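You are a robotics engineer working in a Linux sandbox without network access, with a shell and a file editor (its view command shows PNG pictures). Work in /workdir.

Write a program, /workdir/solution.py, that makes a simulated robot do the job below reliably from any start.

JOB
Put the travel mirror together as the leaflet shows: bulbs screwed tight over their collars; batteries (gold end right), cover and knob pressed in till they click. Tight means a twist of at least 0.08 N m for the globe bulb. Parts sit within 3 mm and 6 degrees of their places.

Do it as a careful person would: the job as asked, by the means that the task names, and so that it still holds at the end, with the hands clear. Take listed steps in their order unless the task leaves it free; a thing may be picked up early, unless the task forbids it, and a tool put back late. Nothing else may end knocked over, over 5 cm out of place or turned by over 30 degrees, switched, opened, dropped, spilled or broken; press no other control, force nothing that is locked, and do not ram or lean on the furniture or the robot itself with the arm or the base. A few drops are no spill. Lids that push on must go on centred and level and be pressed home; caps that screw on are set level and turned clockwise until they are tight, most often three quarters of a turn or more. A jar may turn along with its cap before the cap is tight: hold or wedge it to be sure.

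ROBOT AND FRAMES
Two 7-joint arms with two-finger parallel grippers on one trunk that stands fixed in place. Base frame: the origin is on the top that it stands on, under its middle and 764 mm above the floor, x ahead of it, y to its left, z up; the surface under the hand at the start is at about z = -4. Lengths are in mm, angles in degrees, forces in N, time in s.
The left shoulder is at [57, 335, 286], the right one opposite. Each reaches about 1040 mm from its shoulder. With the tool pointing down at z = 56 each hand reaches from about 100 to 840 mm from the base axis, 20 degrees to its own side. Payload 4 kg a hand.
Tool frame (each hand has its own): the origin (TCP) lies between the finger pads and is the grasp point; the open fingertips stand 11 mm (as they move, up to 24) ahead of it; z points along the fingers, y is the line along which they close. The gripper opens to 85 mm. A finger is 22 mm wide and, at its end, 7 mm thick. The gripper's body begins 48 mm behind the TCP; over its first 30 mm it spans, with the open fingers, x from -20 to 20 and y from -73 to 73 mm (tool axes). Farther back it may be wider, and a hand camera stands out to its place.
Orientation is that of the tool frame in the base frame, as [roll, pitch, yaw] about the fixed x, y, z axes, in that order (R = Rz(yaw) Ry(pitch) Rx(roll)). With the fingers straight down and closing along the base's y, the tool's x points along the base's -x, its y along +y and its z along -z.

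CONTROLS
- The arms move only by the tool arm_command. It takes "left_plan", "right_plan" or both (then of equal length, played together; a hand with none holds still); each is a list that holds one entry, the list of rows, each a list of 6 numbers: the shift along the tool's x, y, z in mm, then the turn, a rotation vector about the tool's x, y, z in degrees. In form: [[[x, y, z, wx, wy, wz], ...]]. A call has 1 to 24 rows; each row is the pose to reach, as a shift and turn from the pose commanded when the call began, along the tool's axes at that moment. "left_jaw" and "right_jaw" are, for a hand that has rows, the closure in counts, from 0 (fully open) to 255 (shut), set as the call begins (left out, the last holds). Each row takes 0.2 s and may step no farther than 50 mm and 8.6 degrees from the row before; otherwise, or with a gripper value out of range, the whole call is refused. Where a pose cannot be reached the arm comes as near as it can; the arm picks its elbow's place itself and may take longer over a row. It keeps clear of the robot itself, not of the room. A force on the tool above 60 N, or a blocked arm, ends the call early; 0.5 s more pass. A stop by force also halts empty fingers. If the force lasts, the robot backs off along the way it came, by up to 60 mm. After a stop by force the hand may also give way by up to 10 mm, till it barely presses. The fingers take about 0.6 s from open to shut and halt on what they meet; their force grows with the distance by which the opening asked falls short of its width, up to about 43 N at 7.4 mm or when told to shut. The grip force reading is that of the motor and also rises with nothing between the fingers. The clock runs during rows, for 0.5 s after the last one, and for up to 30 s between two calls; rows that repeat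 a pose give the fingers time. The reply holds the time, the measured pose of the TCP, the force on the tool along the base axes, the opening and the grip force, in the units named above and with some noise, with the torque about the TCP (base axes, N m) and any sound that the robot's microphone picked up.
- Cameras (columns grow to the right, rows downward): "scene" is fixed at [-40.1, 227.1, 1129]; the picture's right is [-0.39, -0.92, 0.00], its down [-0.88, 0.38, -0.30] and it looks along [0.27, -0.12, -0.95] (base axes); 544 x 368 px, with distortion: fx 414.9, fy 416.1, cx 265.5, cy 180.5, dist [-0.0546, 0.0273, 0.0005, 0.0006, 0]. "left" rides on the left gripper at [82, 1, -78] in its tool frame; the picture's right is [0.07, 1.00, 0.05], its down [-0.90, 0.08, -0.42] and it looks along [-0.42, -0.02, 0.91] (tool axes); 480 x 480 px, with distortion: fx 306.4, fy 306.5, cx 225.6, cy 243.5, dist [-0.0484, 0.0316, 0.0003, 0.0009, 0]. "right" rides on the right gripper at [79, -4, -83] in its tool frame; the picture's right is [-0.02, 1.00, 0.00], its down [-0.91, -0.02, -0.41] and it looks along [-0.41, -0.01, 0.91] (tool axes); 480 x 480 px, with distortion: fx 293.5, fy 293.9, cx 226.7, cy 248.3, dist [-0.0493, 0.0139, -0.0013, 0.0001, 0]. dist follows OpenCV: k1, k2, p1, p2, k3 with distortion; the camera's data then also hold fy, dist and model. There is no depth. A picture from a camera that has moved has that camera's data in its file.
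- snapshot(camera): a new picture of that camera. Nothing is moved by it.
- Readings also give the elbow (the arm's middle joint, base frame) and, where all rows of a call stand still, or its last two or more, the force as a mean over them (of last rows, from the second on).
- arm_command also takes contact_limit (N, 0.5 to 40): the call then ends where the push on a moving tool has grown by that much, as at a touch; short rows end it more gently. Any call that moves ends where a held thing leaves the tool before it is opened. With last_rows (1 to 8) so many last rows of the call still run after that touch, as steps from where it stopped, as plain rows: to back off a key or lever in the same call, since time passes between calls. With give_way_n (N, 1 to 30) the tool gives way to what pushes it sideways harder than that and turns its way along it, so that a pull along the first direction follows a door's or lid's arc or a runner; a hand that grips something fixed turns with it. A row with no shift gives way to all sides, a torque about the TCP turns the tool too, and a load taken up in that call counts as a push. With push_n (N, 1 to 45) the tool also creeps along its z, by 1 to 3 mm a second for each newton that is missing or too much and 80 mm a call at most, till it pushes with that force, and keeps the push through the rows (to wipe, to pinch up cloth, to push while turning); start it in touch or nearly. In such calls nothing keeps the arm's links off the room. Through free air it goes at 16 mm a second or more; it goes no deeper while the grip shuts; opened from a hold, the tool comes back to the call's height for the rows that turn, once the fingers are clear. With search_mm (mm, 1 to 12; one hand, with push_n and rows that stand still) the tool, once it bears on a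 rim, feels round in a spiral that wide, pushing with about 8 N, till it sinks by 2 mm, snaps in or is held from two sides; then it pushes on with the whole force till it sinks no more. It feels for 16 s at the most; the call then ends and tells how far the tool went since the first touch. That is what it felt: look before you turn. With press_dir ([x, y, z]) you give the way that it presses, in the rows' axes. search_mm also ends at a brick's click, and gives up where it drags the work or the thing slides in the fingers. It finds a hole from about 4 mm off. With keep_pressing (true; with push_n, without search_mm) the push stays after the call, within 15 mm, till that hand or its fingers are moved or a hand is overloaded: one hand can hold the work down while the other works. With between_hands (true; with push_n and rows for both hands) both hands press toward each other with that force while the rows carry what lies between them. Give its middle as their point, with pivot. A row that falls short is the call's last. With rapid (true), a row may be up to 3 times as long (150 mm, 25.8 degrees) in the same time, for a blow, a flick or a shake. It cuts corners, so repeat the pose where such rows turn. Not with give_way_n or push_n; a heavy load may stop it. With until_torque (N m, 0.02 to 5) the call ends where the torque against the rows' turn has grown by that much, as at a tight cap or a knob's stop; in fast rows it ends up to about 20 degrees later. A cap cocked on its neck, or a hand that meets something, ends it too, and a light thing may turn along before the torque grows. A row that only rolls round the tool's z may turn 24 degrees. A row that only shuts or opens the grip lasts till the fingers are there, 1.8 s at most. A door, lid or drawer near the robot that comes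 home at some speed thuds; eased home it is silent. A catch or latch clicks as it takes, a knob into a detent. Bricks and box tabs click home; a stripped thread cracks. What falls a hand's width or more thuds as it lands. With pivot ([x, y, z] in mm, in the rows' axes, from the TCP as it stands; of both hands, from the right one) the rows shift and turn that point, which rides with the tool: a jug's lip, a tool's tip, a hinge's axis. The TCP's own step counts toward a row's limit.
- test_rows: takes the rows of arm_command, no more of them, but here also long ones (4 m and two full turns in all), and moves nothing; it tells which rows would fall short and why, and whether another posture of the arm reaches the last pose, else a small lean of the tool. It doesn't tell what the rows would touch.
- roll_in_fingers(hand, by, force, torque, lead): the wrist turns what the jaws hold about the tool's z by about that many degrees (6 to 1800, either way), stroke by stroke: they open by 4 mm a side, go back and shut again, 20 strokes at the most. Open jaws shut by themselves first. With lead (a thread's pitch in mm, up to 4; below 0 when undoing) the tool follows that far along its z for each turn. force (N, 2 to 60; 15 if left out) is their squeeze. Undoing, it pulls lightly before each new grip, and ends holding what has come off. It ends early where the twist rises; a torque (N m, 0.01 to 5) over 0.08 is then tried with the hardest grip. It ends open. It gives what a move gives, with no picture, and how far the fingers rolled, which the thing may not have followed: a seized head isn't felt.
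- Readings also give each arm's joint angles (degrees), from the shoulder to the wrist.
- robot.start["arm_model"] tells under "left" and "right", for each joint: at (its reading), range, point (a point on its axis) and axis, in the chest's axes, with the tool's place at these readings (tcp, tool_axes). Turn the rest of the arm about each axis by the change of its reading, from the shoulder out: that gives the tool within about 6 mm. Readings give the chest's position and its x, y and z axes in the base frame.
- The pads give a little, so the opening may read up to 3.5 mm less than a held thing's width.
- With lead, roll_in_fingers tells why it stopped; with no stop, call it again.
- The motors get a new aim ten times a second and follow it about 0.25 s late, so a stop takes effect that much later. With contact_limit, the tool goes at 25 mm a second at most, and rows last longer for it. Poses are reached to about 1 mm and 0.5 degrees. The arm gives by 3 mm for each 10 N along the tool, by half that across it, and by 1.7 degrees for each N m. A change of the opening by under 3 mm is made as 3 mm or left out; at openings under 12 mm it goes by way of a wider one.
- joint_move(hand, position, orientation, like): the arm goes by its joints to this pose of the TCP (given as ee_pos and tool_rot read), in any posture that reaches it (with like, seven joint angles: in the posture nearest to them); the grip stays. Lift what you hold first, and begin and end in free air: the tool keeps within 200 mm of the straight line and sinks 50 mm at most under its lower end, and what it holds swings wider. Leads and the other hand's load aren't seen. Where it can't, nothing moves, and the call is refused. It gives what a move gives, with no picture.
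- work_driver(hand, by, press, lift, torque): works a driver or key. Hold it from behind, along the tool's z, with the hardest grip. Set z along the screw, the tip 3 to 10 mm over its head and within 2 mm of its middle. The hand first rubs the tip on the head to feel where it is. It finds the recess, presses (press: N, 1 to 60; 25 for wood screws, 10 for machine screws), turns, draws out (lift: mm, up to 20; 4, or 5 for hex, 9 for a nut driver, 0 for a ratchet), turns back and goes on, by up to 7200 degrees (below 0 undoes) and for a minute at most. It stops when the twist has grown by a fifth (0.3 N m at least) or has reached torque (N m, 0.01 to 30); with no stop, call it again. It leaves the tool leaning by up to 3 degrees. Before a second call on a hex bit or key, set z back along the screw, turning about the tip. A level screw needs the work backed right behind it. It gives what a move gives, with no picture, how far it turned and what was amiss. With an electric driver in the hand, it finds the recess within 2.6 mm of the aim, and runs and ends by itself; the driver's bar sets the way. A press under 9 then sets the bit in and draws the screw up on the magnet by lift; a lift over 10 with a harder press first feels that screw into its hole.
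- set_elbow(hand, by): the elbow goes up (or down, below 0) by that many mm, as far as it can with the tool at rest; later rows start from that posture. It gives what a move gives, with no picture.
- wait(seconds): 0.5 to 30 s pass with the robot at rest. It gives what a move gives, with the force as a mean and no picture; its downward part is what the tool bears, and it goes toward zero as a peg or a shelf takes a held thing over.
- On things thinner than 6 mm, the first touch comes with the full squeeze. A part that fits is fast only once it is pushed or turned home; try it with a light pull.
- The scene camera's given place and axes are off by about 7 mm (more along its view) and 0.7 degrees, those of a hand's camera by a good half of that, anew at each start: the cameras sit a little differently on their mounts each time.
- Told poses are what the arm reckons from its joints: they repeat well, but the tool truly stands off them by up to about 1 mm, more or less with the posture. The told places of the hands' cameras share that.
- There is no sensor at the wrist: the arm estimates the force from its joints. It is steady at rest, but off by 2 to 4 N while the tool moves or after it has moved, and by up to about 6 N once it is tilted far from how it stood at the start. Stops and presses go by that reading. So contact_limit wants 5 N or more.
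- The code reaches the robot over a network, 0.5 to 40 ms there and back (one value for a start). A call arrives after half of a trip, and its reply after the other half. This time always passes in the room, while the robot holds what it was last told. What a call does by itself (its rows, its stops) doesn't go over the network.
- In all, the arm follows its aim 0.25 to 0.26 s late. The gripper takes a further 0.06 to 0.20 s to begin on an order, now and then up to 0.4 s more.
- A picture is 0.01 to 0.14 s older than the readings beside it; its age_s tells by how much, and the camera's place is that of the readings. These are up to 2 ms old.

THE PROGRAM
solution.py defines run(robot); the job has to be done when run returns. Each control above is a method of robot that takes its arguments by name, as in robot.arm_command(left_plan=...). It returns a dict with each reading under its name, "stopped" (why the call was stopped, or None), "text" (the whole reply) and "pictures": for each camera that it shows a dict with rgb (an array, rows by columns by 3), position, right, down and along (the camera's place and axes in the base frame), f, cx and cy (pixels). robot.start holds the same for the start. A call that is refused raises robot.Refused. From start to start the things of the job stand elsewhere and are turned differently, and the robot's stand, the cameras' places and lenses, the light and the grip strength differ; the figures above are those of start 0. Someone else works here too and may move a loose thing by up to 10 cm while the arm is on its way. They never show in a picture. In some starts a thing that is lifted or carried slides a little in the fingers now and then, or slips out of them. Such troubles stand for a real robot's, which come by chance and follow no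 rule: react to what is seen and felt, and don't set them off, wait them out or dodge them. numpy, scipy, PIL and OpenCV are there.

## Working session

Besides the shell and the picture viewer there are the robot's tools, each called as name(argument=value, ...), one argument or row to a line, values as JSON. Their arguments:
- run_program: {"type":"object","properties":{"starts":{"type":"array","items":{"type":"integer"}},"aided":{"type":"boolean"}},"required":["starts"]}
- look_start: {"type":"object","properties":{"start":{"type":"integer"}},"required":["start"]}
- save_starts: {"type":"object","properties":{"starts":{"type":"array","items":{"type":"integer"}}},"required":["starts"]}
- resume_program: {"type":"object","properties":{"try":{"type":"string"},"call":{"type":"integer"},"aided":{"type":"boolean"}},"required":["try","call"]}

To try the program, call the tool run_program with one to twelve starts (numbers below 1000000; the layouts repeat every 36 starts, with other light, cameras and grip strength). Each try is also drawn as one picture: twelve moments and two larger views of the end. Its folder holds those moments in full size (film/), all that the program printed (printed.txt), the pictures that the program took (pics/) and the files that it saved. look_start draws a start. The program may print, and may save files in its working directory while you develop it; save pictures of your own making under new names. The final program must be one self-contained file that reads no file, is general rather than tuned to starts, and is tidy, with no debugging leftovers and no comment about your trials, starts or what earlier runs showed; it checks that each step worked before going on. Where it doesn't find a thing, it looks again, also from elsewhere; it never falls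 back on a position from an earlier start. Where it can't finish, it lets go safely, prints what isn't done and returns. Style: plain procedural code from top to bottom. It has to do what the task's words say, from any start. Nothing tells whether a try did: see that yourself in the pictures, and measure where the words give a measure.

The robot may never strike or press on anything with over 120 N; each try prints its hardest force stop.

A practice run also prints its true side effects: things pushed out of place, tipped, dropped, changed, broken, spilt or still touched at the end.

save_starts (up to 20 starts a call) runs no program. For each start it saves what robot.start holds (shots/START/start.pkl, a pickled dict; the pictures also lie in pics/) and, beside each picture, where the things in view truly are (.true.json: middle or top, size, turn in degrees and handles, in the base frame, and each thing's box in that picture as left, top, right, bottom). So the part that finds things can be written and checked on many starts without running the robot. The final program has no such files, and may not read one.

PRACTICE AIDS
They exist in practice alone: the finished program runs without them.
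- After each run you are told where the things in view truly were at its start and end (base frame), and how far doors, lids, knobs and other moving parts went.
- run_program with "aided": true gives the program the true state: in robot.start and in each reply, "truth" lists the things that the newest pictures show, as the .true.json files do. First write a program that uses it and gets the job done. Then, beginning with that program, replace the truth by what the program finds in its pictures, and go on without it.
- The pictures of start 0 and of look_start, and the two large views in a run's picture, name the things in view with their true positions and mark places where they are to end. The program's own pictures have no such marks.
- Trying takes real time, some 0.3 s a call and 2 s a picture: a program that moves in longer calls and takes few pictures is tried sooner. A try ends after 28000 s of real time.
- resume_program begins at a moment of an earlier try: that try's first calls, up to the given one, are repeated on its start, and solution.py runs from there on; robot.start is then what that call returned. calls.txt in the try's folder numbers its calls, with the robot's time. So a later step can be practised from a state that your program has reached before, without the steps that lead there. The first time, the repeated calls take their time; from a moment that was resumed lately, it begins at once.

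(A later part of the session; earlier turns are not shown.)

run_program(
  starts=[238,239,240,241,242,243,244,245,246,247,248,249],
)

```text
start 238: the program ran to its end; ended at 1292 s after 784 calls; force stops 0; side effects: none; picture: runs/028_start238/film.png
truly, at the start (base frame, mm): travel mirror middle [354.0, 76.0, 26.0], turned -98.0 degrees; chrome collar middle [120.0, -33.0, 6.0], turned -90.0 degrees; chrome collar middle [274.0, -204.0, 15.0], turned -98.0 degrees; chrome collar middle [265.0, -270.0, 15.0], turned -98.0 degrees; chrome collar middle [240.0, -323.0, 15.0], turned -179.0 degrees; chrome collar middle [208.0, -195.0, 15.0], turned -98.0 degrees; chrome collar middle [56.0, -176.0, 6.0], turned 137.0 degrees; globe bulb middle [560.0, 327.0, 26.0], turned 85.0 degrees; globe bulb middle [516.0, 372.0, 37.0], turned -22.0 degrees; globe bulb middle [507.0, 428.0, 26.0], turned 156.0 degrees; globe bulb middle [442.0, 382.0, 37.0], turned 77.0 degrees; globe bulb middle [381.0, 451.0, 26.0], turned 137.0 degrees; globe bulb middle [369.0, 393.0, 37.0], turned 64.0 degrees; battery middle [367.0, -149.0, 14.0], turned -8.0 degrees; battery middle [360.0, -197.0, 14.0], turned 172.0 degrees; battery middle [353.0, -246.0, 14.0], turned 172.0 degrees
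truly, at the end (base frame, mm): travel mirror middle [352.0, 81.0, 26.0], turned -96.0 degrees; chrome collar middle [302.0, -38.0, 36.0], turned 23.0 degrees; chrome collar middle [435.0, -53.0, 36.0], turned 16.0 degrees; chrome collar middle [395.0, 202.0, 36.0], turned -120.0 degrees; chrome collar middle [461.0, 195.0, 36.0], turned -130.0 degrees; chrome collar middle [327.0, 210.0, 36.0], turned -89.0 degrees; chrome collar middle [368.0, -45.0, 36.0], turned -154.0 degrees; globe bulb middle [435.0, -52.0, 57.0], turned -147.0 degrees; globe bulb middle [394.0, 202.0, 57.0], turned 84.0 degrees; globe bulb middle [301.0, -38.0, 57.0], turned 14.0 degrees; globe bulb middle [461.0, 195.0, 57.0], turned 11.0 degrees; globe bulb middle [368.0, -45.0, 57.0], turned 170.0 degrees; globe bulb middle [328.0, 209.0, 57.0], turned -23.0 degrees; battery cover middle [250.0, 120.0, 38.0], turned -96.0 degrees; dimmer knob middle [234.0, -33.0, 37.0], turned -60.0 degrees; dragon t-shirt middle [14.0, -637.0, 39.0], its own corners (two of the hem, then the upper outer ends) [[-114.0, -574.0, 0.0], [17.0, -619.0, -1.0], [-81.0, -700.0, 1.0], [-43.0, -549.0, -1.0]], the middle of its top edge [151.0, -665.0, 7.0], 13% lying open

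start 239: the program ran to its end; ended at 1308 s after 796 calls; force stops 1, the hardest at 75 N; side effects: none; picture: runs/028_start239/film.png
truly, at the start (base frame, mm): travel mirror middle [347.0, -145.0, 20.0], turned -84.0 degrees; chrome collar middle [330.0, -359.0, 10.0], turned -84.0 degrees; chrome collar middle [336.0, -422.0, 10.0], turned -84.0 degrees; chrome collar middle [319.0, -541.0, 10.0], turned 1.0 degrees; chrome collar middle [163.0, -337.0, 1.0], turned -43.0 degrees; chrome collar middle [84.0, -480.0, 1.0], turned 27.0 degrees; chrome collar middle [279.0, -492.0, 10.0], turned -84.0 degrees; globe bulb middle [437.0, 94.0, 31.0], turned -84.0 degrees; globe bulb middle [484.0, 188.0, 21.0], turned -21.0 degrees; globe bulb middle [298.0, 248.0, 21.0], turned 176.0 degrees; globe bulb middle [360.0, 157.0, 31.0], turned -84.0 degrees; globe bulb middle [308.0, 34.0, 29.0], turned 4.0 degrees; globe bulb middle [383.0, 240.0, 21.0], turned 78.0 degrees; battery middle [410.0, -350.0, 9.0], turned 6.0 degrees; battery middle [414.0, -397.0, 9.0], turned -174.0 degrees; battery middle [425.0, -563.0, 5.0], turned 73.0 degrees
truly, at the end (base frame, mm): travel mirror middle [342.0, -147.0, 20.0], turned -84.0 degrees; chrome collar middle [319.0, -269.0, 30.0], turned -45.0 degrees; chrome collar middle [446.0, -255.0, 30.0], turned 43.0 degrees; chrome collar middle [294.0, -34.0, 30.0], turned 20.0 degrees; chrome collar middle [358.0, -27.0, 30.0], turned -142.0 degrees; chrome collar middle [382.0, -261.0, 30.0], turned -146.0 degrees; chrome collar middle [422.0, -20.0, 30.0], turned -123.0 degrees; globe bulb middle [421.0, -20.0, 50.0], turned -76.0 degrees; globe bulb middle [446.0, -255.0, 50.0], turned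 -106.0 degrees; globe bulb middle [319.0, -268.0, 50.0], turned 27.0 degrees; globe bulb middle [295.0, -34.0, 50.0], turned -33.0 degrees; globe bulb middle [358.0, -27.0, 50.0], turned 12.0 degrees; globe bulb middle [382.0, -262.0, 50.0], turned -127.0 degrees; battery cover middle [240.0, -132.0, 32.0], turned -84.0 degrees; dimmer knob middle [255.0, -277.0, 31.0], turned -33.0 degrees; dragon t-shirt middle [185.0, -918.0, 35.0], its own corners (two of the hem, then the upper outer ends) [[46.0, -888.0, -5.0], [184.0, -901.0, -5.0], [107.0, -1003.0, -3.0], [108.0, -847.0, -5.0]], the middle of its top edge [325.0, -914.0, 3.0], 13% lying open

start 240: the program ran to its end; ended at 1868 s after 1228 calls; force stops 0; side effects: none; picture: runs/028_start240/film.png
truly, at the start (base frame, mm): travel mirror middle [364.0, -134.0, 21.0], turned -79.0 degrees; chrome collar middle [479.0, -516.0, 10.0], turned 75.0 degrees; chrome collar middle [381.0, -417.0, 10.0], turned -79.0 degrees; chrome collar middle [381.0, -539.0, 10.0], turned -176.0 degrees; chrome collar middle [325.0, -593.0, 1.0], turned -180.0 degrees; chrome collar middle [317.0, -430.0, 10.0], turned -79.0 degrees; globe bulb middle [264.0, 240.0, 22.0], turned -21.0 degrees; globe bulb middle [444.0, 252.0, 22.0], turned -146.0 degrees; globe bulb middle [360.0, 105.0, 32.0], turned -79.0 degrees; globe bulb middle [471.0, 147.0, 24.0], turned 17.0 degrees; globe bulb middle [455.0, 64.0, 21.0], turned -38.0 degrees; globe bulb middle [384.0, 237.0, 21.0], turned 133.0 degrees; battery middle [449.0, -336.0, 9.0], turned 11.0 degrees; battery middle [458.0, -383.0, 9.0], turned -169.0 degrees; battery middle [467.0, -430.0, 9.0], turned -169.0 degrees; battery middle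 [531.0, -505.0, 9.0], turned -137.0 degrees
truly, at the end (base frame, mm): travel mirror middle [365.0, -132.0, 21.0], turned -79.0 degrees; chrome collar middle [481.0, -231.0, 31.0], turned -153.0 degrees; chrome collar middle [305.0, -21.0, 31.0], turned -96.0 degrees; chrome collar middle [417.0, -244.0, 31.0], turned -44.0 degrees; chrome collar middle [353.0, -259.0, 31.0], turned -89.0 degrees; chrome collar middle [433.0, 5.0, 31.0], turned -127.0 degrees; chrome collar middle [369.0, -8.0, 31.0], turned -9.0 degrees; globe bulb middle [369.0, -8.0, 52.0], turned -26.0 degrees; globe bulb middle [623.0, 115.0, 13.0], turned 77.0 degrees; globe bulb middle [433.0, 5.0, 52.0], turned 43.0 degrees; globe bulb middle [481.0, -232.0, 52.0], turned -61.0 degrees; globe bulb middle [305.0, -21.0, 52.0], turned 165.0 degrees; globe bulb middle [417.0, -245.0, 52.0], turned 79.0 degrees; battery cover middle [259.0, -126.0, 33.0], turned -78.0 degrees; dimmer knob middle [289.0, -273.0, 32.0], turned -33.0 degrees; dragon t-shirt middle [281.0, -919.0, 35.0], its own corners (two of the hem, then the upper outer ends) [[139.0, -903.0, -4.0], [278.0, -902.0, -5.0], [212.0, -1011.0, -3.0], [197.0, -856.0, -5.0]], the middle of its top edge [419.0, -901.0, 3.0], 13% lying open
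truly, parts that move: laptop lid turns from 0 (shut) to 125 (open) degrees: 110.1 at the start, 110.1 to 110.1 on the way, 110.1 at the end; iron heat dial turns from 0 (shut) to 270 (open) degrees: 0 at the start, 0 to 0 on the way, 0 at the end
Not done: 1 x bulb.

start 241: the program ran to its end; ended at 1003 s after 671 calls; force stops 0; side effects: none; picture: runs/028_start241/film.png
truly, at the start (base frame, mm): travel mirror middle [439.0, -1.0, 22.0], turned 129.0 degrees; chrome collar middle [493.0, 268.0, 2.0], turned -86.0 degrees; chrome collar middle [289.0, 244.0, 11.0], turned 129.0 degrees; chrome collar middle [247.0, 296.0, 11.0], turned 129.0 degrees; chrome collar middle [177.0, 365.0, 2.0], turned -4.0 degrees; chrome collar middle [403.0, 378.0, 2.0], turned 45.0 degrees; chrome collar middle [377.0, 449.0, 2.0], turned 33.0 degrees; globe bulb middle [500.0, -259.0, 34.0], turned 80.0 degrees; globe bulb middle [488.0, -331.0, 22.0], turned 165.0 degrees; globe bulb middle [663.0, -298.0, 19.0], turned 34.0 degrees; globe bulb middle [714.0, -302.0, 23.0], turned -110.0 degrees; globe bulb middle [613.0, -166.0, 34.0], turned -62.0 degrees; globe bulb middle [544.0, -388.0, 23.0], turned 147.0 degrees; battery middle [267.0, 140.0, 10.0], turned -141.0 degrees; battery middle [237.0, 178.0, 10.0], turned 39.0 degrees; battery middle [206.0, 215.0, 10.0], turned 39.0 degrees
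truly, at the end (base frame, mm): travel mirror middle [440.0, 0.0, 22.0], turned 129.0 degrees; chrome collar middle [493.0, 268.0, 2.0], turned -86.0 degrees; chrome collar middle [289.0, 244.0, 11.0], turned 129.0 degrees; chrome collar middle [247.0, 296.0, 11.0], turned 129.0 degrees; chrome collar middle [177.0, 365.0, 2.0], turned -4.0 degrees; chrome collar middle [403.0, 378.0, 2.0], turned 45.0 degrees; chrome collar middle [377.0, 449.0, 2.0], turned 33.0 degrees; globe bulb middle [500.0, -259.0, 34.0], turned 80.0 degrees; globe bulb middle [488.0, -331.0, 22.0], turned 165.0 degrees; globe bulb middle [663.0, -298.0, 19.0], turned 34.0 degrees; globe bulb middle [714.0, -302.0, 23.0], turned -110.0 degrees; globe bulb middle [613.0, -166.0, 34.0], turned -62.0 degrees; globe bulb middle [545.0, -387.0, 23.0], turned 147.0 degrees; battery middle [555.0, 23.0, 32.0], turned 129.0 degrees; battery middle [591.0, -20.0, 32.0], turned 129.0 degrees; battery middle [519.0, 66.0, 32.0], turned 129.0 degrees
Not done: 1 x battery.
Not done: 1 x cover.
Not done: 1 x knob.
Not done: 6 x collar.
Not done: 6 x bulb.

start 242: the program ran to its end; ended at 1378 s after 828 calls; force stops 0; side effects: none; picture: runs/028_start242/film.png
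truly, at the start (base frame, mm): travel mirror middle [335.0, 52.0, 25.0], turned -97.0 degrees; chrome collar middle [273.0, -154.0, 15.0], turned -97.0 degrees; chrome collar middle [266.0, -218.0, 15.0], turned -97.0 degrees; chrome collar middle [258.0, -281.0, 15.0], turned -97.0 degrees; chrome collar middle [142.0, 27.0, 6.0], turned -75.0 degrees; chrome collar middle [202.0, -210.0, 15.0], turned -97.0 degrees; chrome collar middle [195.0, -274.0, 15.0], turned -97.0 degrees; globe bulb middle [434.0, 432.0, 26.0], turned 89.0 degrees; globe bulb middle [555.0, 274.0, 14.0], turned -5.0 degrees; globe bulb middle [500.0, 421.0, 26.0], turned -84.0 degrees; globe bulb middle [412.0, 346.0, 37.0], turned -97.0 degrees; globe bulb middle [335.0, 237.0, 28.0], turned -123.0 degrees; globe bulb middle [349.0, 419.0, 26.0], turned 154.0 degrees; battery middle [353.0, -162.0, 14.0], turned -7.0 degrees; battery middle [347.0, -209.0, 14.0], turned 173.0 degrees; battery middle [393.0, -374.0, 11.0], turned 85.0 degrees
truly, at the end (base frame, mm): travel mirror middle [334.0, 52.0, 25.0], turned -96.0 degrees; chrome collar middle [350.0, -69.0, 36.0], turned -59.0 degrees; chrome collar middle [439.0, 159.0, 36.0], turned 48.0 degrees; chrome collar middle [375.0, 167.0, 36.0], turned -132.0 degrees; chrome collar middle [286.0, -63.0, 36.0], turned -96.0 degrees; chrome collar middle [312.0, 174.0, 36.0], turned -72.0 degrees; chrome collar middle [413.0, -77.0, 36.0], turned -12.0 degrees; globe bulb middle [286.0, -62.0, 56.0], turned -46.0 degrees; globe bulb middle [350.0, -69.0, 56.0], turned -35.0 degrees; globe bulb middle [312.0, 173.0, 56.0], turned -45.0 degrees; globe bulb middle [439.0, 160.0, 56.0], turned -124.0 degrees; globe bulb middle [375.0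, 167.0, 56.0], turned -115.0 degrees; globe bulb middle [413.0, -76.0, 56.0], turned -114.0 degrees; battery cover middle [237.0, 89.0, 37.0], turned -96.0 degrees; dimmer knob middle [221.0, -57.0, 37.0], turned -58.0 degrees; dragon t-shirt middle [13.0, -669.0, 40.0], its own corners (two of the hem, then the upper outer ends) [[-116.0, -610.0, 1.0], [16.0, -652.0, 0.0], [-81.0, -735.0, 2.0], [-47.0, -583.0, 0.0]], the middle of its top edge [151.0, -694.0, 8.0], 13% lying open

start 243: the program ran to its end; ended at 1166 s after 732 calls; force stops 0; side effects: none; picture: runs/028_start243/film.png
truly, at the start (base frame, mm): travel mirror middle [338.0, 81.0, 24.0], turned -81.0 degrees; chrome collar middle [336.0, -142.0, 13.0], turned -81.0 degrees; chrome collar middle [346.0, -207.0, 13.0], turned -81.0 degrees; chrome collar middle [357.0, -272.0, 13.0], turned -81.0 degrees; chrome collar middle [126.0, -111.0, 5.0], turned 38.0 degrees; chrome collar middle [289.0, -333.0, 13.0], turned -61.0 degrees; chrome collar middle [292.0, -283.0, 13.0], turned -81.0 degrees; globe bulb middle [415.0, 336.0, 36.0], turned -81.0 degrees; globe bulb middle [460.0, 369.0, 25.0], turned -142.0 degrees; globe bulb middle [313.0, 454.0, 33.0], turned 7.0 degrees; globe bulb middle [259.0, 442.0, 26.0], turned 36.0 degrees; globe bulb middle [420.0, 513.0, 25.0], turned 59.0 degrees; globe bulb middle [265.0, 246.0, 21.0], turned -97.0 degrees; battery middle [417.0, -127.0, 13.0], turned 9.0 degrees; battery middle [425.0, -175.0, 13.0], turned -171.0 degrees; battery middle [433.0, -223.0, 13.0], turned -171.0 degrees
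truly, at the end (base frame, mm): travel mirror middle [338.0, 83.0, 24.0], turned -81.0 degrees; chrome collar middle [321.0, -44.0, 35.0], turned -54.0 degrees; chrome collar middle [386.0, -34.0, 35.0], turned -25.0 degrees; chrome collar middle [348.0, 208.0, 35.0], turned -130.0 degrees; chrome collar middle [451.0, -23.0, 35.0], turned 91.0 degrees; chrome collar middle [412.0, 219.0, 35.0], turned -174.0 degrees; chrome collar middle [281.0, 198.0, 35.0], turned -132.0 degrees; globe bulb middle [413.0, 219.0, 56.0], turned 83.0 degrees; globe bulb middle [386.0, -33.0, 56.0], turned -163.0 degrees; globe bulb middle [282.0, 198.0, 56.0], turned 168.0 degrees; globe bulb middle [321.0, -44.0, 56.0], turned -32.0 degrees; globe bulb middle [452.0, -23.0, 56.0], turned -179.0 degrees; globe bulb middle [348.0, 209.0, 56.0], turned 153.0 degrees; battery cover middle [231.0, 94.0, 37.0], turned -81.0 degrees; dimmer knob middle [255.0, -56.0, 36.0], turned -44.0 degrees; dragon t-shirt middle [229.0, -701.0, 38.0], its own corners (two of the hem, then the upper outer ends) [[88.0, -680.0, -1.0], [226.0, -683.0, -2.0], [156.0, -791.0, 0.0], [147.0, -635.0, -2.0]], the middle of its top edge [368.0, -687.0, 6.0], 13% lying open

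start 244: the program ran to its end; ended at 1339 s after 810 calls; force stops 0; side effects: none; picture: runs/028_start244/film.png
truly, at the start (base frame, mm): travel mirror middle [378.0, 136.0, 25.0], turned -103.0 degrees; chrome collar middle [289.0, -73.0, 14.0], turned -103.0 degrees; chrome collar middle [274.0, -139.0, 14.0], turned -103.0 degrees; chrome collar middle [259.0, -205.0, 14.0], turned -103.0 degrees; chrome collar middle [206.0, -241.0, 14.0], turned 22.0 degrees; chrome collar middle [112.0, -77.0, 5.0], turned -8.0 degrees; chrome collar middle [193.0, -189.0, 14.0], turned -103.0 degrees; globe bulb middle [542.0, 293.0, 26.0], turned 95.0 degrees; globe bulb middle [601.0, 472.0, 26.0], turned -163.0 degrees; globe bulb middle [476.0, 364.0, 37.0], turned 8.0 degrees; globe bulb middle [488.0, 520.0, 27.0], turned 50.0 degrees; globe bulb middle [386.0, 318.0, 26.0], turned -104.0 degrees; globe bulb middle [420.0, 453.0, 37.0], turned -87.0 degrees; battery middle [372.0, -91.0, 14.0], turned -13.0 degrees; battery middle [360.0, -139.0, 14.0], turned 167.0 degrees; battery middle [337.0, -287.0, 14.0], turned 154.0 degrees
truly, at the end (base frame, mm): travel mirror middle [378.0, 137.0, 25.0], turned -103.0 degrees; chrome collar middle [500.0, 238.0, 36.0], turned -145.0 degrees; chrome collar middle [434.0, 252.0, 36.0], turned -146.0 degrees; chrome collar middle [445.0, -7.0, 36.0], turned 5.0 degrees; chrome collar middle [380.0, 8.0, 36.0], turned 105.0 degrees; chrome collar middle [368.0, 268.0, 36.0], turned 26.0 degrees; chrome collar middle [314.0, 23.0, 36.0], turned 5.0 degrees; globe bulb middle [446.0, -7.0, 58.0], turned -131.0 degrees; globe bulb middle [314.0, 22.0, 58.0], turned 88.0 degrees; globe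 bulb middle [500.0, 238.0, 58.0], turned 52.0 degrees; globe bulb middle [380.0, 8.0, 58.0], turned 84.0 degrees; globe bulb middle [368.0, 267.0, 58.0], turned -9.0 degrees; globe bulb middle [434.0, 252.0, 58.0], turned -60.0 degrees; battery cover middle [280.0, 187.0, 38.0], turned 78.0 degrees; dimmer knob middle [247.0, 35.0, 37.0], turned -54.0 degrees; dragon t-shirt middle [-20.0, -546.0, 39.0], its own corners (two of the hem, then the upper outer ends) [[-143.0, -473.0, -1.0], [-16.0, -528.0, -1.0], [-121.0, -601.0, 0.0], [-71.0, -454.0, -1.0]], the middle of its top edge [113.0, -585.0, 7.0], 13% lying open

start 245: the program ran to its end; ended at 1390 s after 846 calls; force stops 0; side effects: none; picture: runs/028_start245/film.png
truly, at the start (base frame, mm): travel mirror middle [305.0, 126.0, 22.0], turned -84.0 degrees; chrome collar middle [319.0, -269.0, 11.0], turned 162.0 degrees; chrome collar middle [79.0, -171.0, 3.0], turned 150.0 degrees; chrome collar middle [229.0, -281.0, 11.0], turned -98.0 degrees; chrome collar middle [79.0, -62.0, 3.0], turned -2.0 degrees; chrome collar middle [231.0, -159.0, 11.0], turned -84.0 degrees; chrome collar middle [237.0, -223.0, 11.0], turned -84.0 degrees; globe bulb middle [356.0, 496.0, 23.0], turned -126.0 degrees; globe bulb middle [432.0, 434.0, 23.0], turned 169.0 degrees; globe bulb middle [325.0, 360.0, 33.0], turned -84.0 degrees; globe bulb middle [263.0, 501.0, 23.0], turned -40.0 degrees; globe bulb middle [255.0, 353.0, 33.0], turned -84.0 degrees; globe bulb middle [442.0, 308.0, 23.0], turned -60.0 degrees; battery middle [368.0, -80.0, 11.0], turned 6.0 degrees; battery middle [373.0, -127.0, 11.0], turned -174.0 degrees; battery middle [377.0, -174.0, 11.0], turned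 -174.0 degrees
truly, at the end (base frame, mm): travel mirror middle [306.0, 128.0, 22.0], turned -84.0 degrees; chrome collar middle [385.0, 256.0, 32.0], turned 123.0 degrees; chrome collar middle [323.0, 249.0, 32.0], turned -141.0 degrees; chrome collar middle [258.0, 242.0, 32.0], turned -89.0 degrees; chrome collar middle [347.0, 13.0, 32.0], turned 79.0 degrees; chrome collar middle [283.0, 6.0, 32.0], turned 27.0 degrees; chrome collar middle [411.0, 20.0, 32.0], turned 39.0 degrees; globe bulb middle [283.0, 6.0, 52.0], turned -165.0 degrees; globe bulb middle [346.0, 13.0, 52.0], turned 159.0 degrees; globe bulb middle [386.0, 256.0, 52.0], turned 159.0 degrees; globe bulb middle [410.0, 19.0, 52.0], turned 139.0 degrees; globe bulb middle [322.0, 249.0, 52.0], turned -171.0 degrees; globe bulb middle [258.0, 242.0, 52.0], turned -110.0 degrees; battery cover middle [203.0, 144.0, 34.0], turned 96.0 degrees; dimmer knob middle [218.0, -2.0, 33.0], turned -20.0 degrees; dragon t-shirt middle [144.0, -647.0, 36.0], its own corners (two of the hem, then the upper outer ends) [[5.0, -617.0, -3.0], [143.0, -629.0, -3.0], [66.0, -732.0, -2.0], [67.0, -576.0, -4.0]], the middle of its top edge [284.0, -643.0, 4.0], 13% lying open

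start 246: the program ran to its end; ended at 920 s after 376 calls; force stops 0; side effects: none; picture: runs/028_start246/film.png
truly, at the start (base frame, mm): travel mirror middle [348.0, 199.0, 24.0], turned -90.0 degrees; chrome collar middle [358.0, -244.0, 5.0], turned 162.0 degrees; chrome collar middle [309.0, -77.0, 14.0], turned -90.0 degrees; chrome collar middle [269.0, -201.0, 14.0], turned 76.0 degrees; chrome collar middle [60.0, 81.0, 5.0], turned -34.0 degrees; chrome collar middle [244.0, -77.0, 14.0], turned -90.0 degrees; chrome collar middle [99.0, -89.0, 5.0], turned 142.0 degrees; globe bulb middle [449.0, 383.0, 26.0], turned -126.0 degrees; globe bulb middle [507.0, 525.0, 25.0], turned 165.0 degrees; globe bulb middle [443.0, 603.0, 25.0], turned 58.0 degrees; globe bulb middle [393.0, 501.0, 36.0], turned -90.0 degrees; globe bulb middle [345.0, 383.0, 25.0], turned 75.0 degrees; globe bulb middle [322.0, 554.0, 25.0], turned -112.0 degrees; battery middle [389.0, -13.0, 13.0], turned 0.0 degrees; battery middle [389.0, -60.0, 13.0], turned 180.0 degrees; battery middle [389.0, -107.0, 13.0], turned 180.0 degrees
truly, at the end (base frame, mm): travel mirror middle [348.0, 199.0, 24.0], turned -90.0 degrees; chrome collar middle [358.0, -244.0, 5.0], turned 162.0 degrees; chrome collar middle [309.0, -77.0, 14.0], turned -90.0 degrees; chrome collar middle [269.0, -200.0, 14.0], turned 76.0 degrees; chrome collar middle [60.0, 81.0, 5.0], turned -34.0 degrees; chrome collar middle [244.0, -77.0, 14.0], turned -90.0 degrees; chrome collar middle [99.0, -89.0, 5.0], turned 142.0 degrees; globe bulb middle [449.0, 383.0, 26.0], turned -126.0 degrees; globe bulb middle [507.0, 525.0, 25.0], turned 165.0 degrees; globe bulb middle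 [443.0, 603.0, 25.0], turned 58.0 degrees; globe bulb middle [393.0, 501.0, 36.0], turned -90.0 degrees; globe bulb middle [345.0, 383.0, 25.0], turned 74.0 degrees; globe bulb middle [322.0, 554.0, 25.0], turned -112.0 degrees; battery middle [247.0, 199.0, 34.0], turned -90.0 degrees; battery middle [248.0, 254.0, 34.0], turned -91.0 degrees; battery middle [389.0, -107.0, 13.0], turned 180.0 degrees
Not done: 1 x battery.
Not done: 1 x cover.
Not done: 1 x knob.
Not done: 6 x collar.
Not done: 6 x bulb.

start 247: the program ran to its end; ended at 1189 s after 737 calls; force stops 0; side effects: none; picture: runs/028_start247/film.png
truly, at the start (base frame, mm): travel mirror middle [334.0, -116.0, 19.0], turned -89.0 degrees; chrome collar middle [145.0, -149.0, -1.0], turned -111.0 degrees; chrome collar middle [298.0, -401.0, 8.0], turned -89.0 degrees; chrome collar middle [299.0, -467.0, 8.0], turned -89.0 degrees; chrome collar middle [39.0, -242.0, -1.0], turned -154.0 degrees; chrome collar middle [71.0, -446.0, -1.0], turned 134.0 degrees; chrome collar middle [233.0, -467.0, 8.0], turned -89.0 degrees; globe bulb middle [344.0, 276.0, 16.0], turned 84.0 degrees; globe bulb middle [491.0, 152.0, 16.0], turned 84.0 degrees; globe bulb middle [351.0, 58.0, 16.0], turned -111.0 degrees; globe bulb middle [374.0, 194.0, 30.0], turned -89.0 degrees; globe bulb middle [464.0, 261.0, 16.0], turned -96.0 degrees; globe bulb middle [302.0, 194.0, 30.0], turned -89.0 degrees; battery middle [380.0, -333.0, 7.0], turned 1.0 degrees; battery middle [381.0, -381.0, 7.0], turned -179.0 degrees; battery middle [407.0, -558.0, -2.0], turned 131.0 degrees
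truly, at the end (base frame, mm): travel mirror middle [335.0, -117.0, 19.0], turned -89.0 degrees; chrome collar middle [428.0, 6.0, 29.0], turned 102.0 degrees; chrome collar middle [365.0, -239.0, 29.0], turned -177.0 degrees; chrome collar middle [297.0, 4.0, 29.0], turned -117.0 degrees; chrome collar middle [431.0, -238.0, 29.0], turned -134.0 degrees; chrome collar middle [300.0, -240.0, 29.0], turned 1.0 degrees; globe bulb middle [365.0, -239.0, 50.0], turned 67.0 degrees; globe bulb middle [300.0, -240.0, 50.0], turned -172.0 degrees; globe bulb middle [363.0, 5.0, 50.0], turned 118.0 degrees; globe bulb middle [297.0, 4.0, 50.0], turned 155.0 degrees; globe bulb middle [431.0, -238.0, 50.0], turned -89.0 degrees; globe bulb middle [429.0, 6.0, 50.0], turned 123.0 degrees; battery cover middle [231.0, -91.0, 31.0], turned -89.0 degrees; dimmer knob middle [233.0, -243.0, 30.0], turned -43.0 degrees; dragon t-shirt middle [107.0, -873.0, 32.0], its own corners (two of the hem, then the upper outer ends) [[-29.0, -830.0, -7.0], [107.0, -855.0, -7.0], [22.0, -950.0, -6.0], [36.0, -795.0, -8.0]], the middle of its top edge [246.0, -880.0, 0.0], 13% lying open; laptop middle [390.0, -853.0, -1.0], turned -94.0 degrees

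start 248: the program ran to its end; ended at 1366 s after 833 calls; force stops 0; side effects: none; picture: runs/028_start248/film.png
truly, at the start (base frame, mm): travel mirror middle [364.0, -104.0, 25.0], turned -76.0 degrees; chrome collar middle [379.0, -330.0, 13.0], turned -76.0 degrees; chrome collar middle [199.0, -436.0, 5.0], turned 143.0 degrees; chrome collar middle [412.0, -460.0, 13.0], turned -76.0 degrees; chrome collar middle [480.0, -537.0, 5.0], turned 84.0 degrees; chrome collar middle [330.0, -411.0, 13.0], turned -76.0 degrees; chrome collar middle [360.0, -528.0, 13.0], turned -166.0 degrees; globe bulb middle [421.0, 160.0, 36.0], turned -34.0 degrees; globe bulb middle [308.0, 274.0, 26.0], turned -135.0 degrees; globe bulb middle [335.0, 80.0, 26.0], turned -124.0 degrees; globe bulb middle [462.0, 218.0, 26.0], turned -63.0 degrees; globe bulb middle [369.0, 284.0, 26.0], turned -130.0 degrees; globe bulb middle [259.0, 196.0, 36.0], turned 172.0 degrees; battery middle [461.0, -309.0, 13.0], turned 14.0 degrees; battery middle [532.0, -473.0, 13.0], turned 44.0 degrees; battery middle [484.0, -405.0, 13.0], turned -166.0 degrees
truly, at the end (base frame, mm): travel mirror middle [364.0, -104.0, 25.0], turned -76.0 degrees; chrome collar middle [422.0, -218.0, 35.0], turned 13.0 degrees; chrome collar middle [363.0, 25.0, 35.0], turned 112.0 degrees; chrome collar middle [428.0, 40.0, 35.0], turned -107.0 degrees; chrome collar middle [298.0, 8.0, 35.0], turned -57.0 degrees; chrome collar middle [357.0, -233.0, 35.0], turned 12.0 degrees; chrome collar middle [488.0, -202.0, 35.0], turned -32.0 degrees; globe bulb middle [357.0, -234.0, 57.0], turned 63.0 degrees; globe bulb middle [423.0, -218.0, 57.0], turned 42.0 degrees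; globe bulb middle [298.0, 9.0, 57.0], turned 6.0 degrees; globe bulb middle [429.0, 41.0, 57.0], turned 86.0 degrees; globe bulb middle [363.0, 25.0, 57.0], turned 28.0 degrees; globe bulb middle [488.0, -202.0, 57.0], turned -149.0 degrees; battery cover middle [255.0, -102.0, 37.0], turned -76.0 degrees; dimmer knob middle [291.0, -252.0, 36.0], turned -48.0 degrees; dragon t-shirt middle [317.0, -892.0, 38.0], its own corners (two of the hem, then the upper outer ends) [[175.0, -882.0, -2.0], [313.0, -875.0, -2.0], [252.0, -987.0, 0.0], [230.0, -833.0, -2.0]], the middle of its top edge [454.0, -867.0, 6.0], 13% lying open

start 249: the program ran to its end; ended at 1517 s after 908 calls; force stops 0; side effects: none; picture: runs/028_start249/film.png
truly, at the start (base frame, mm): travel mirror middle [349.0, 111.0, 25.0], turned -102.0 degrees; chrome collar middle [113.0, 18.0, 6.0], turned -2.0 degrees; chrome collar middle [118.0, -248.0, 13.0], turned -90.0 degrees; chrome collar middle [239.0, -211.0, 15.0], turned -102.0 degrees; chrome collar middle [92.0, -71.0, 6.0], turned -81.0 degrees; chrome collar middle [190.0, -135.0, 15.0], turned -102.0 degrees; chrome collar middle [38.0, -141.0, 6.0], turned -127.0 degrees; globe bulb middle [563.0, 351.0, 26.0], turned 164.0 degrees; globe bulb middle [516.0, 438.0, 23.0], turned 138.0 degrees; globe bulb middle [439.0, 326.0, 37.0], turned -102.0 degrees; globe bulb middle [392.0, 508.0, 26.0], turned 87.0 degrees; globe bulb middle [371.0, 341.0, 37.0], turned -102.0 degrees; globe bulb middle [386.0, 410.0, 37.0], turned -102.0 degrees; battery middle [345.0, -103.0, 14.0], turned -12.0 degrees; battery middle [334.0, -149.0, 14.0], turned 168.0 degrees; battery middle [324.0, -195.0, 14.0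], turned 168.0 degrees
truly, at the end (base frame, mm): travel mirror middle [349.0, 111.0, 25.0], turned -102.0 degrees; chrome collar middle [402.0, 221.0, 36.0], turned -74.0 degrees; chrome collar middle [118.0, -248.0, 13.0], turned -90.0 degrees; chrome collar middle [351.0, -10.0, 36.0], turned 5.0 degrees; chrome collar middle [413.0, -24.0, 36.0], turned -17.0 degrees; chrome collar middle [464.0, 207.0, 36.0], turned -159.0 degrees; chrome collar middle [289.0, 4.0, 36.0], turned -61.0 degrees; globe bulb middle [563.0, 351.0, 26.0], turned 165.0 degrees; globe bulb middle [516.0, 438.0, 23.0], turned 138.0 degrees; globe bulb middle [439.0, 326.0, 37.0], turned -102.0 degrees; globe bulb middle [392.0, 508.0, 26.0], turned 87.0 degrees; globe bulb middle [371.0, 342.0, 37.0], turned -102.0 degrees; globe bulb middle [386.0, 410.0, 37.0], turned -102.0 degrees; battery cover middle [256.0, 159.0, 37.0], turned 78.0 degrees; dimmer knob middle [225.0, 16.0, 36.0], turned -30.0 degrees; laptop power button middle [311.0, -749.0, 8.0], slid to -0.0 (shut 0.0, open 2.0)
truly, parts that move: laptop lid turns from 0 (shut) to 125 (open) degrees: 110.1 at the start, 110.1 to 110.1 on the way, 110.1 at the end; lint roller's sticky roll turns from 0 (shut) to 360 (open) degrees: 0 at the start, 0 to 0 on the way, 0 at the end; laptop power button slides from 0 (shut) to 2 (open) mm: -0 at the start, -0 to -0 on the way, -0 at the end
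Not done: 1 x collar.
Not done: 6 x bulb.
```

```bash
cd /workdir; cat dev/tr.sh dev/sum.sh dev/lg.sh; dev/tr.sh 028 | head -80
```

```text
#!/bin/bash
for d in /workdir/runs/$1*; do echo "$(basename $d): $(grep -n 'PRINT\|CRASH\| joi ' $d/log.txt | sed -E -e 's/PRINT Trouble: //' -e 's/.* joi .*/J/' | cut -c1-70 | tr '\n' '|')"; done
#!/bin/bash
# short summary of a run's log
for d in "$@"; do echo "## $d"; grep -n "=====\|PRINT\|^plan\|CRASH\| joi " /workdir/runs/$d/log.txt | sed -E -e 's/===== ([a-z]{3})[a-z]* \[ *(-?[0-9]+)[.0-9]* +(-?[0-9]+).*/\1(\2,\3)/' -e 's/^[0-9]+:plan [a-z]+ ([a-z]+) (.)[a-z]+ cost ([0-9]+).* lean ([0-9]+).* w ([0-9]+).*/\1-\2c\3l\4/' -e 's/PRINT Trouble: (.*)/<<\1>>/' -e 's/^([0-9]+):#.* joi .*/J/' | cut -c1-${W:-110} | tr '\n' ' '; echo; done
#!/bin/bash
# lg.sh run from to
sed -n "$2,$3p" /workdir/runs/$1/log.txt | grep -v "^parts\|snapshot" | sed -e 's/stopped in row \([0-9]*\) ([a-z]* hand): the force on the tool changed by as much as was asked.*/TOUCH\1/' -e 's/ arm / /' -e 's/plan=/n/' | cut -c1-${4:-230}
028_start238: 
028_start239: 251:the part slipped out of the fingers|293:the cover did not click|309:the cover is not where it was seen|
028_start240: 253:the cover is no longer where it was|296:the cover did not click|794:the left arm stopped: out of reach|J|1138:the bulb is not where it was seen|1296:the bulb is not where it was seen|1368:the bulb is not where it was seen|1497:a bulb could not be fitted|1502:PRINT Not done: 1 x bulb.|
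028_start241: 124:the left arm cannot get there|255:the part slipped out of the fingers|275:the battery is no longer where it was|290:no way was found to take the battery|310:the right arm cannot get there|332:the right arm cannot get there|354:the right arm cannot get there|374:the left arm cannot get there|393:the right arm cannot get there|416:no hand can look at that place|443:the right arm cannot get there|464:the right arm cannot get there|484:the left arm cannot get there|503:the right arm cannot get there|524:the right arm cannot get there|546:the right arm cannot get there|593:the left arm cannot get there|612:the right arm cannot get there|633:the right arm cannot get there|655:the right arm cannot get there|674:the left arm cannot get there|694:the right arm cannot get there|718:the right arm cannot get there|734:the right arm cannot get there|750:the right arm cannot get there|768:the left arm cannot get there|790:the right arm cannot get there|791:a battery could not be fitted|793:PRINT Not done: 1 x battery.|794:PRINT Not done: 1 x cover.|795:PRINT Not done: 1 x knob.|796:PRINT Not done: 6 x collar.|797:PRINT Not done: 6 x bulb.|
028_start242: 
028_start243: 
028_start244: J|363:the collar is no longer where it was|
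028_start245: 714:the left arm stopped: out of reach|
028_start246: 226:no way was found to take the battery|236:no way was found to take the battery|248:the battery is not where it was seen|257:no way was found to take the battery|266:no way was found to take the battery|275:no way was found to take the battery|295:no way was found to take the battery|304:no way was found to take the battery|313:no way was found to take the battery|322:no way was found to take the battery|331:no way was found to take the battery|340:no way was found to take the battery|347:no hand can look at that place|362:no way was found to take the battery|371:no way was found to take the battery|380:no way was found to take the battery|389:no way was found to take the battery|398:no way was found to take the battery|407:no way was found to take the battery|414:no hand can look at that place|437:no way was found to take the battery|446:no way was found to take the battery|455:no way was found to take the battery|464:no way was found to take the battery|473:no way was found to take the battery|482:no way was found to take the battery|489:no hand can look at that place|504:no way was found to take the battery|505:a battery could not be fitted|509:PRINT Not done: 1 x battery.|510:PRINT Not done: 1 x cover.|511:PRINT Not done: 1 x knob.|512:PRINT Not done: 6 x collar.|513:PRINT Not done: 6 x bulb.|
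028_start247: 
028_start248: 837:the part slipped out of the fingers|850:the bulb is not where it was seen|858:the bulb is not where it was seen|
028_start249: J|194:the battery is no longer where it was|554:the collar is not where it was seen|818:the collar is not where it was seen|900:the collar is not where it was seen|1062:a collar could not be fitted|1065:PRINT Not done: 1 x collar.|1066:PRINT Not done: 6 x bulb.|
```

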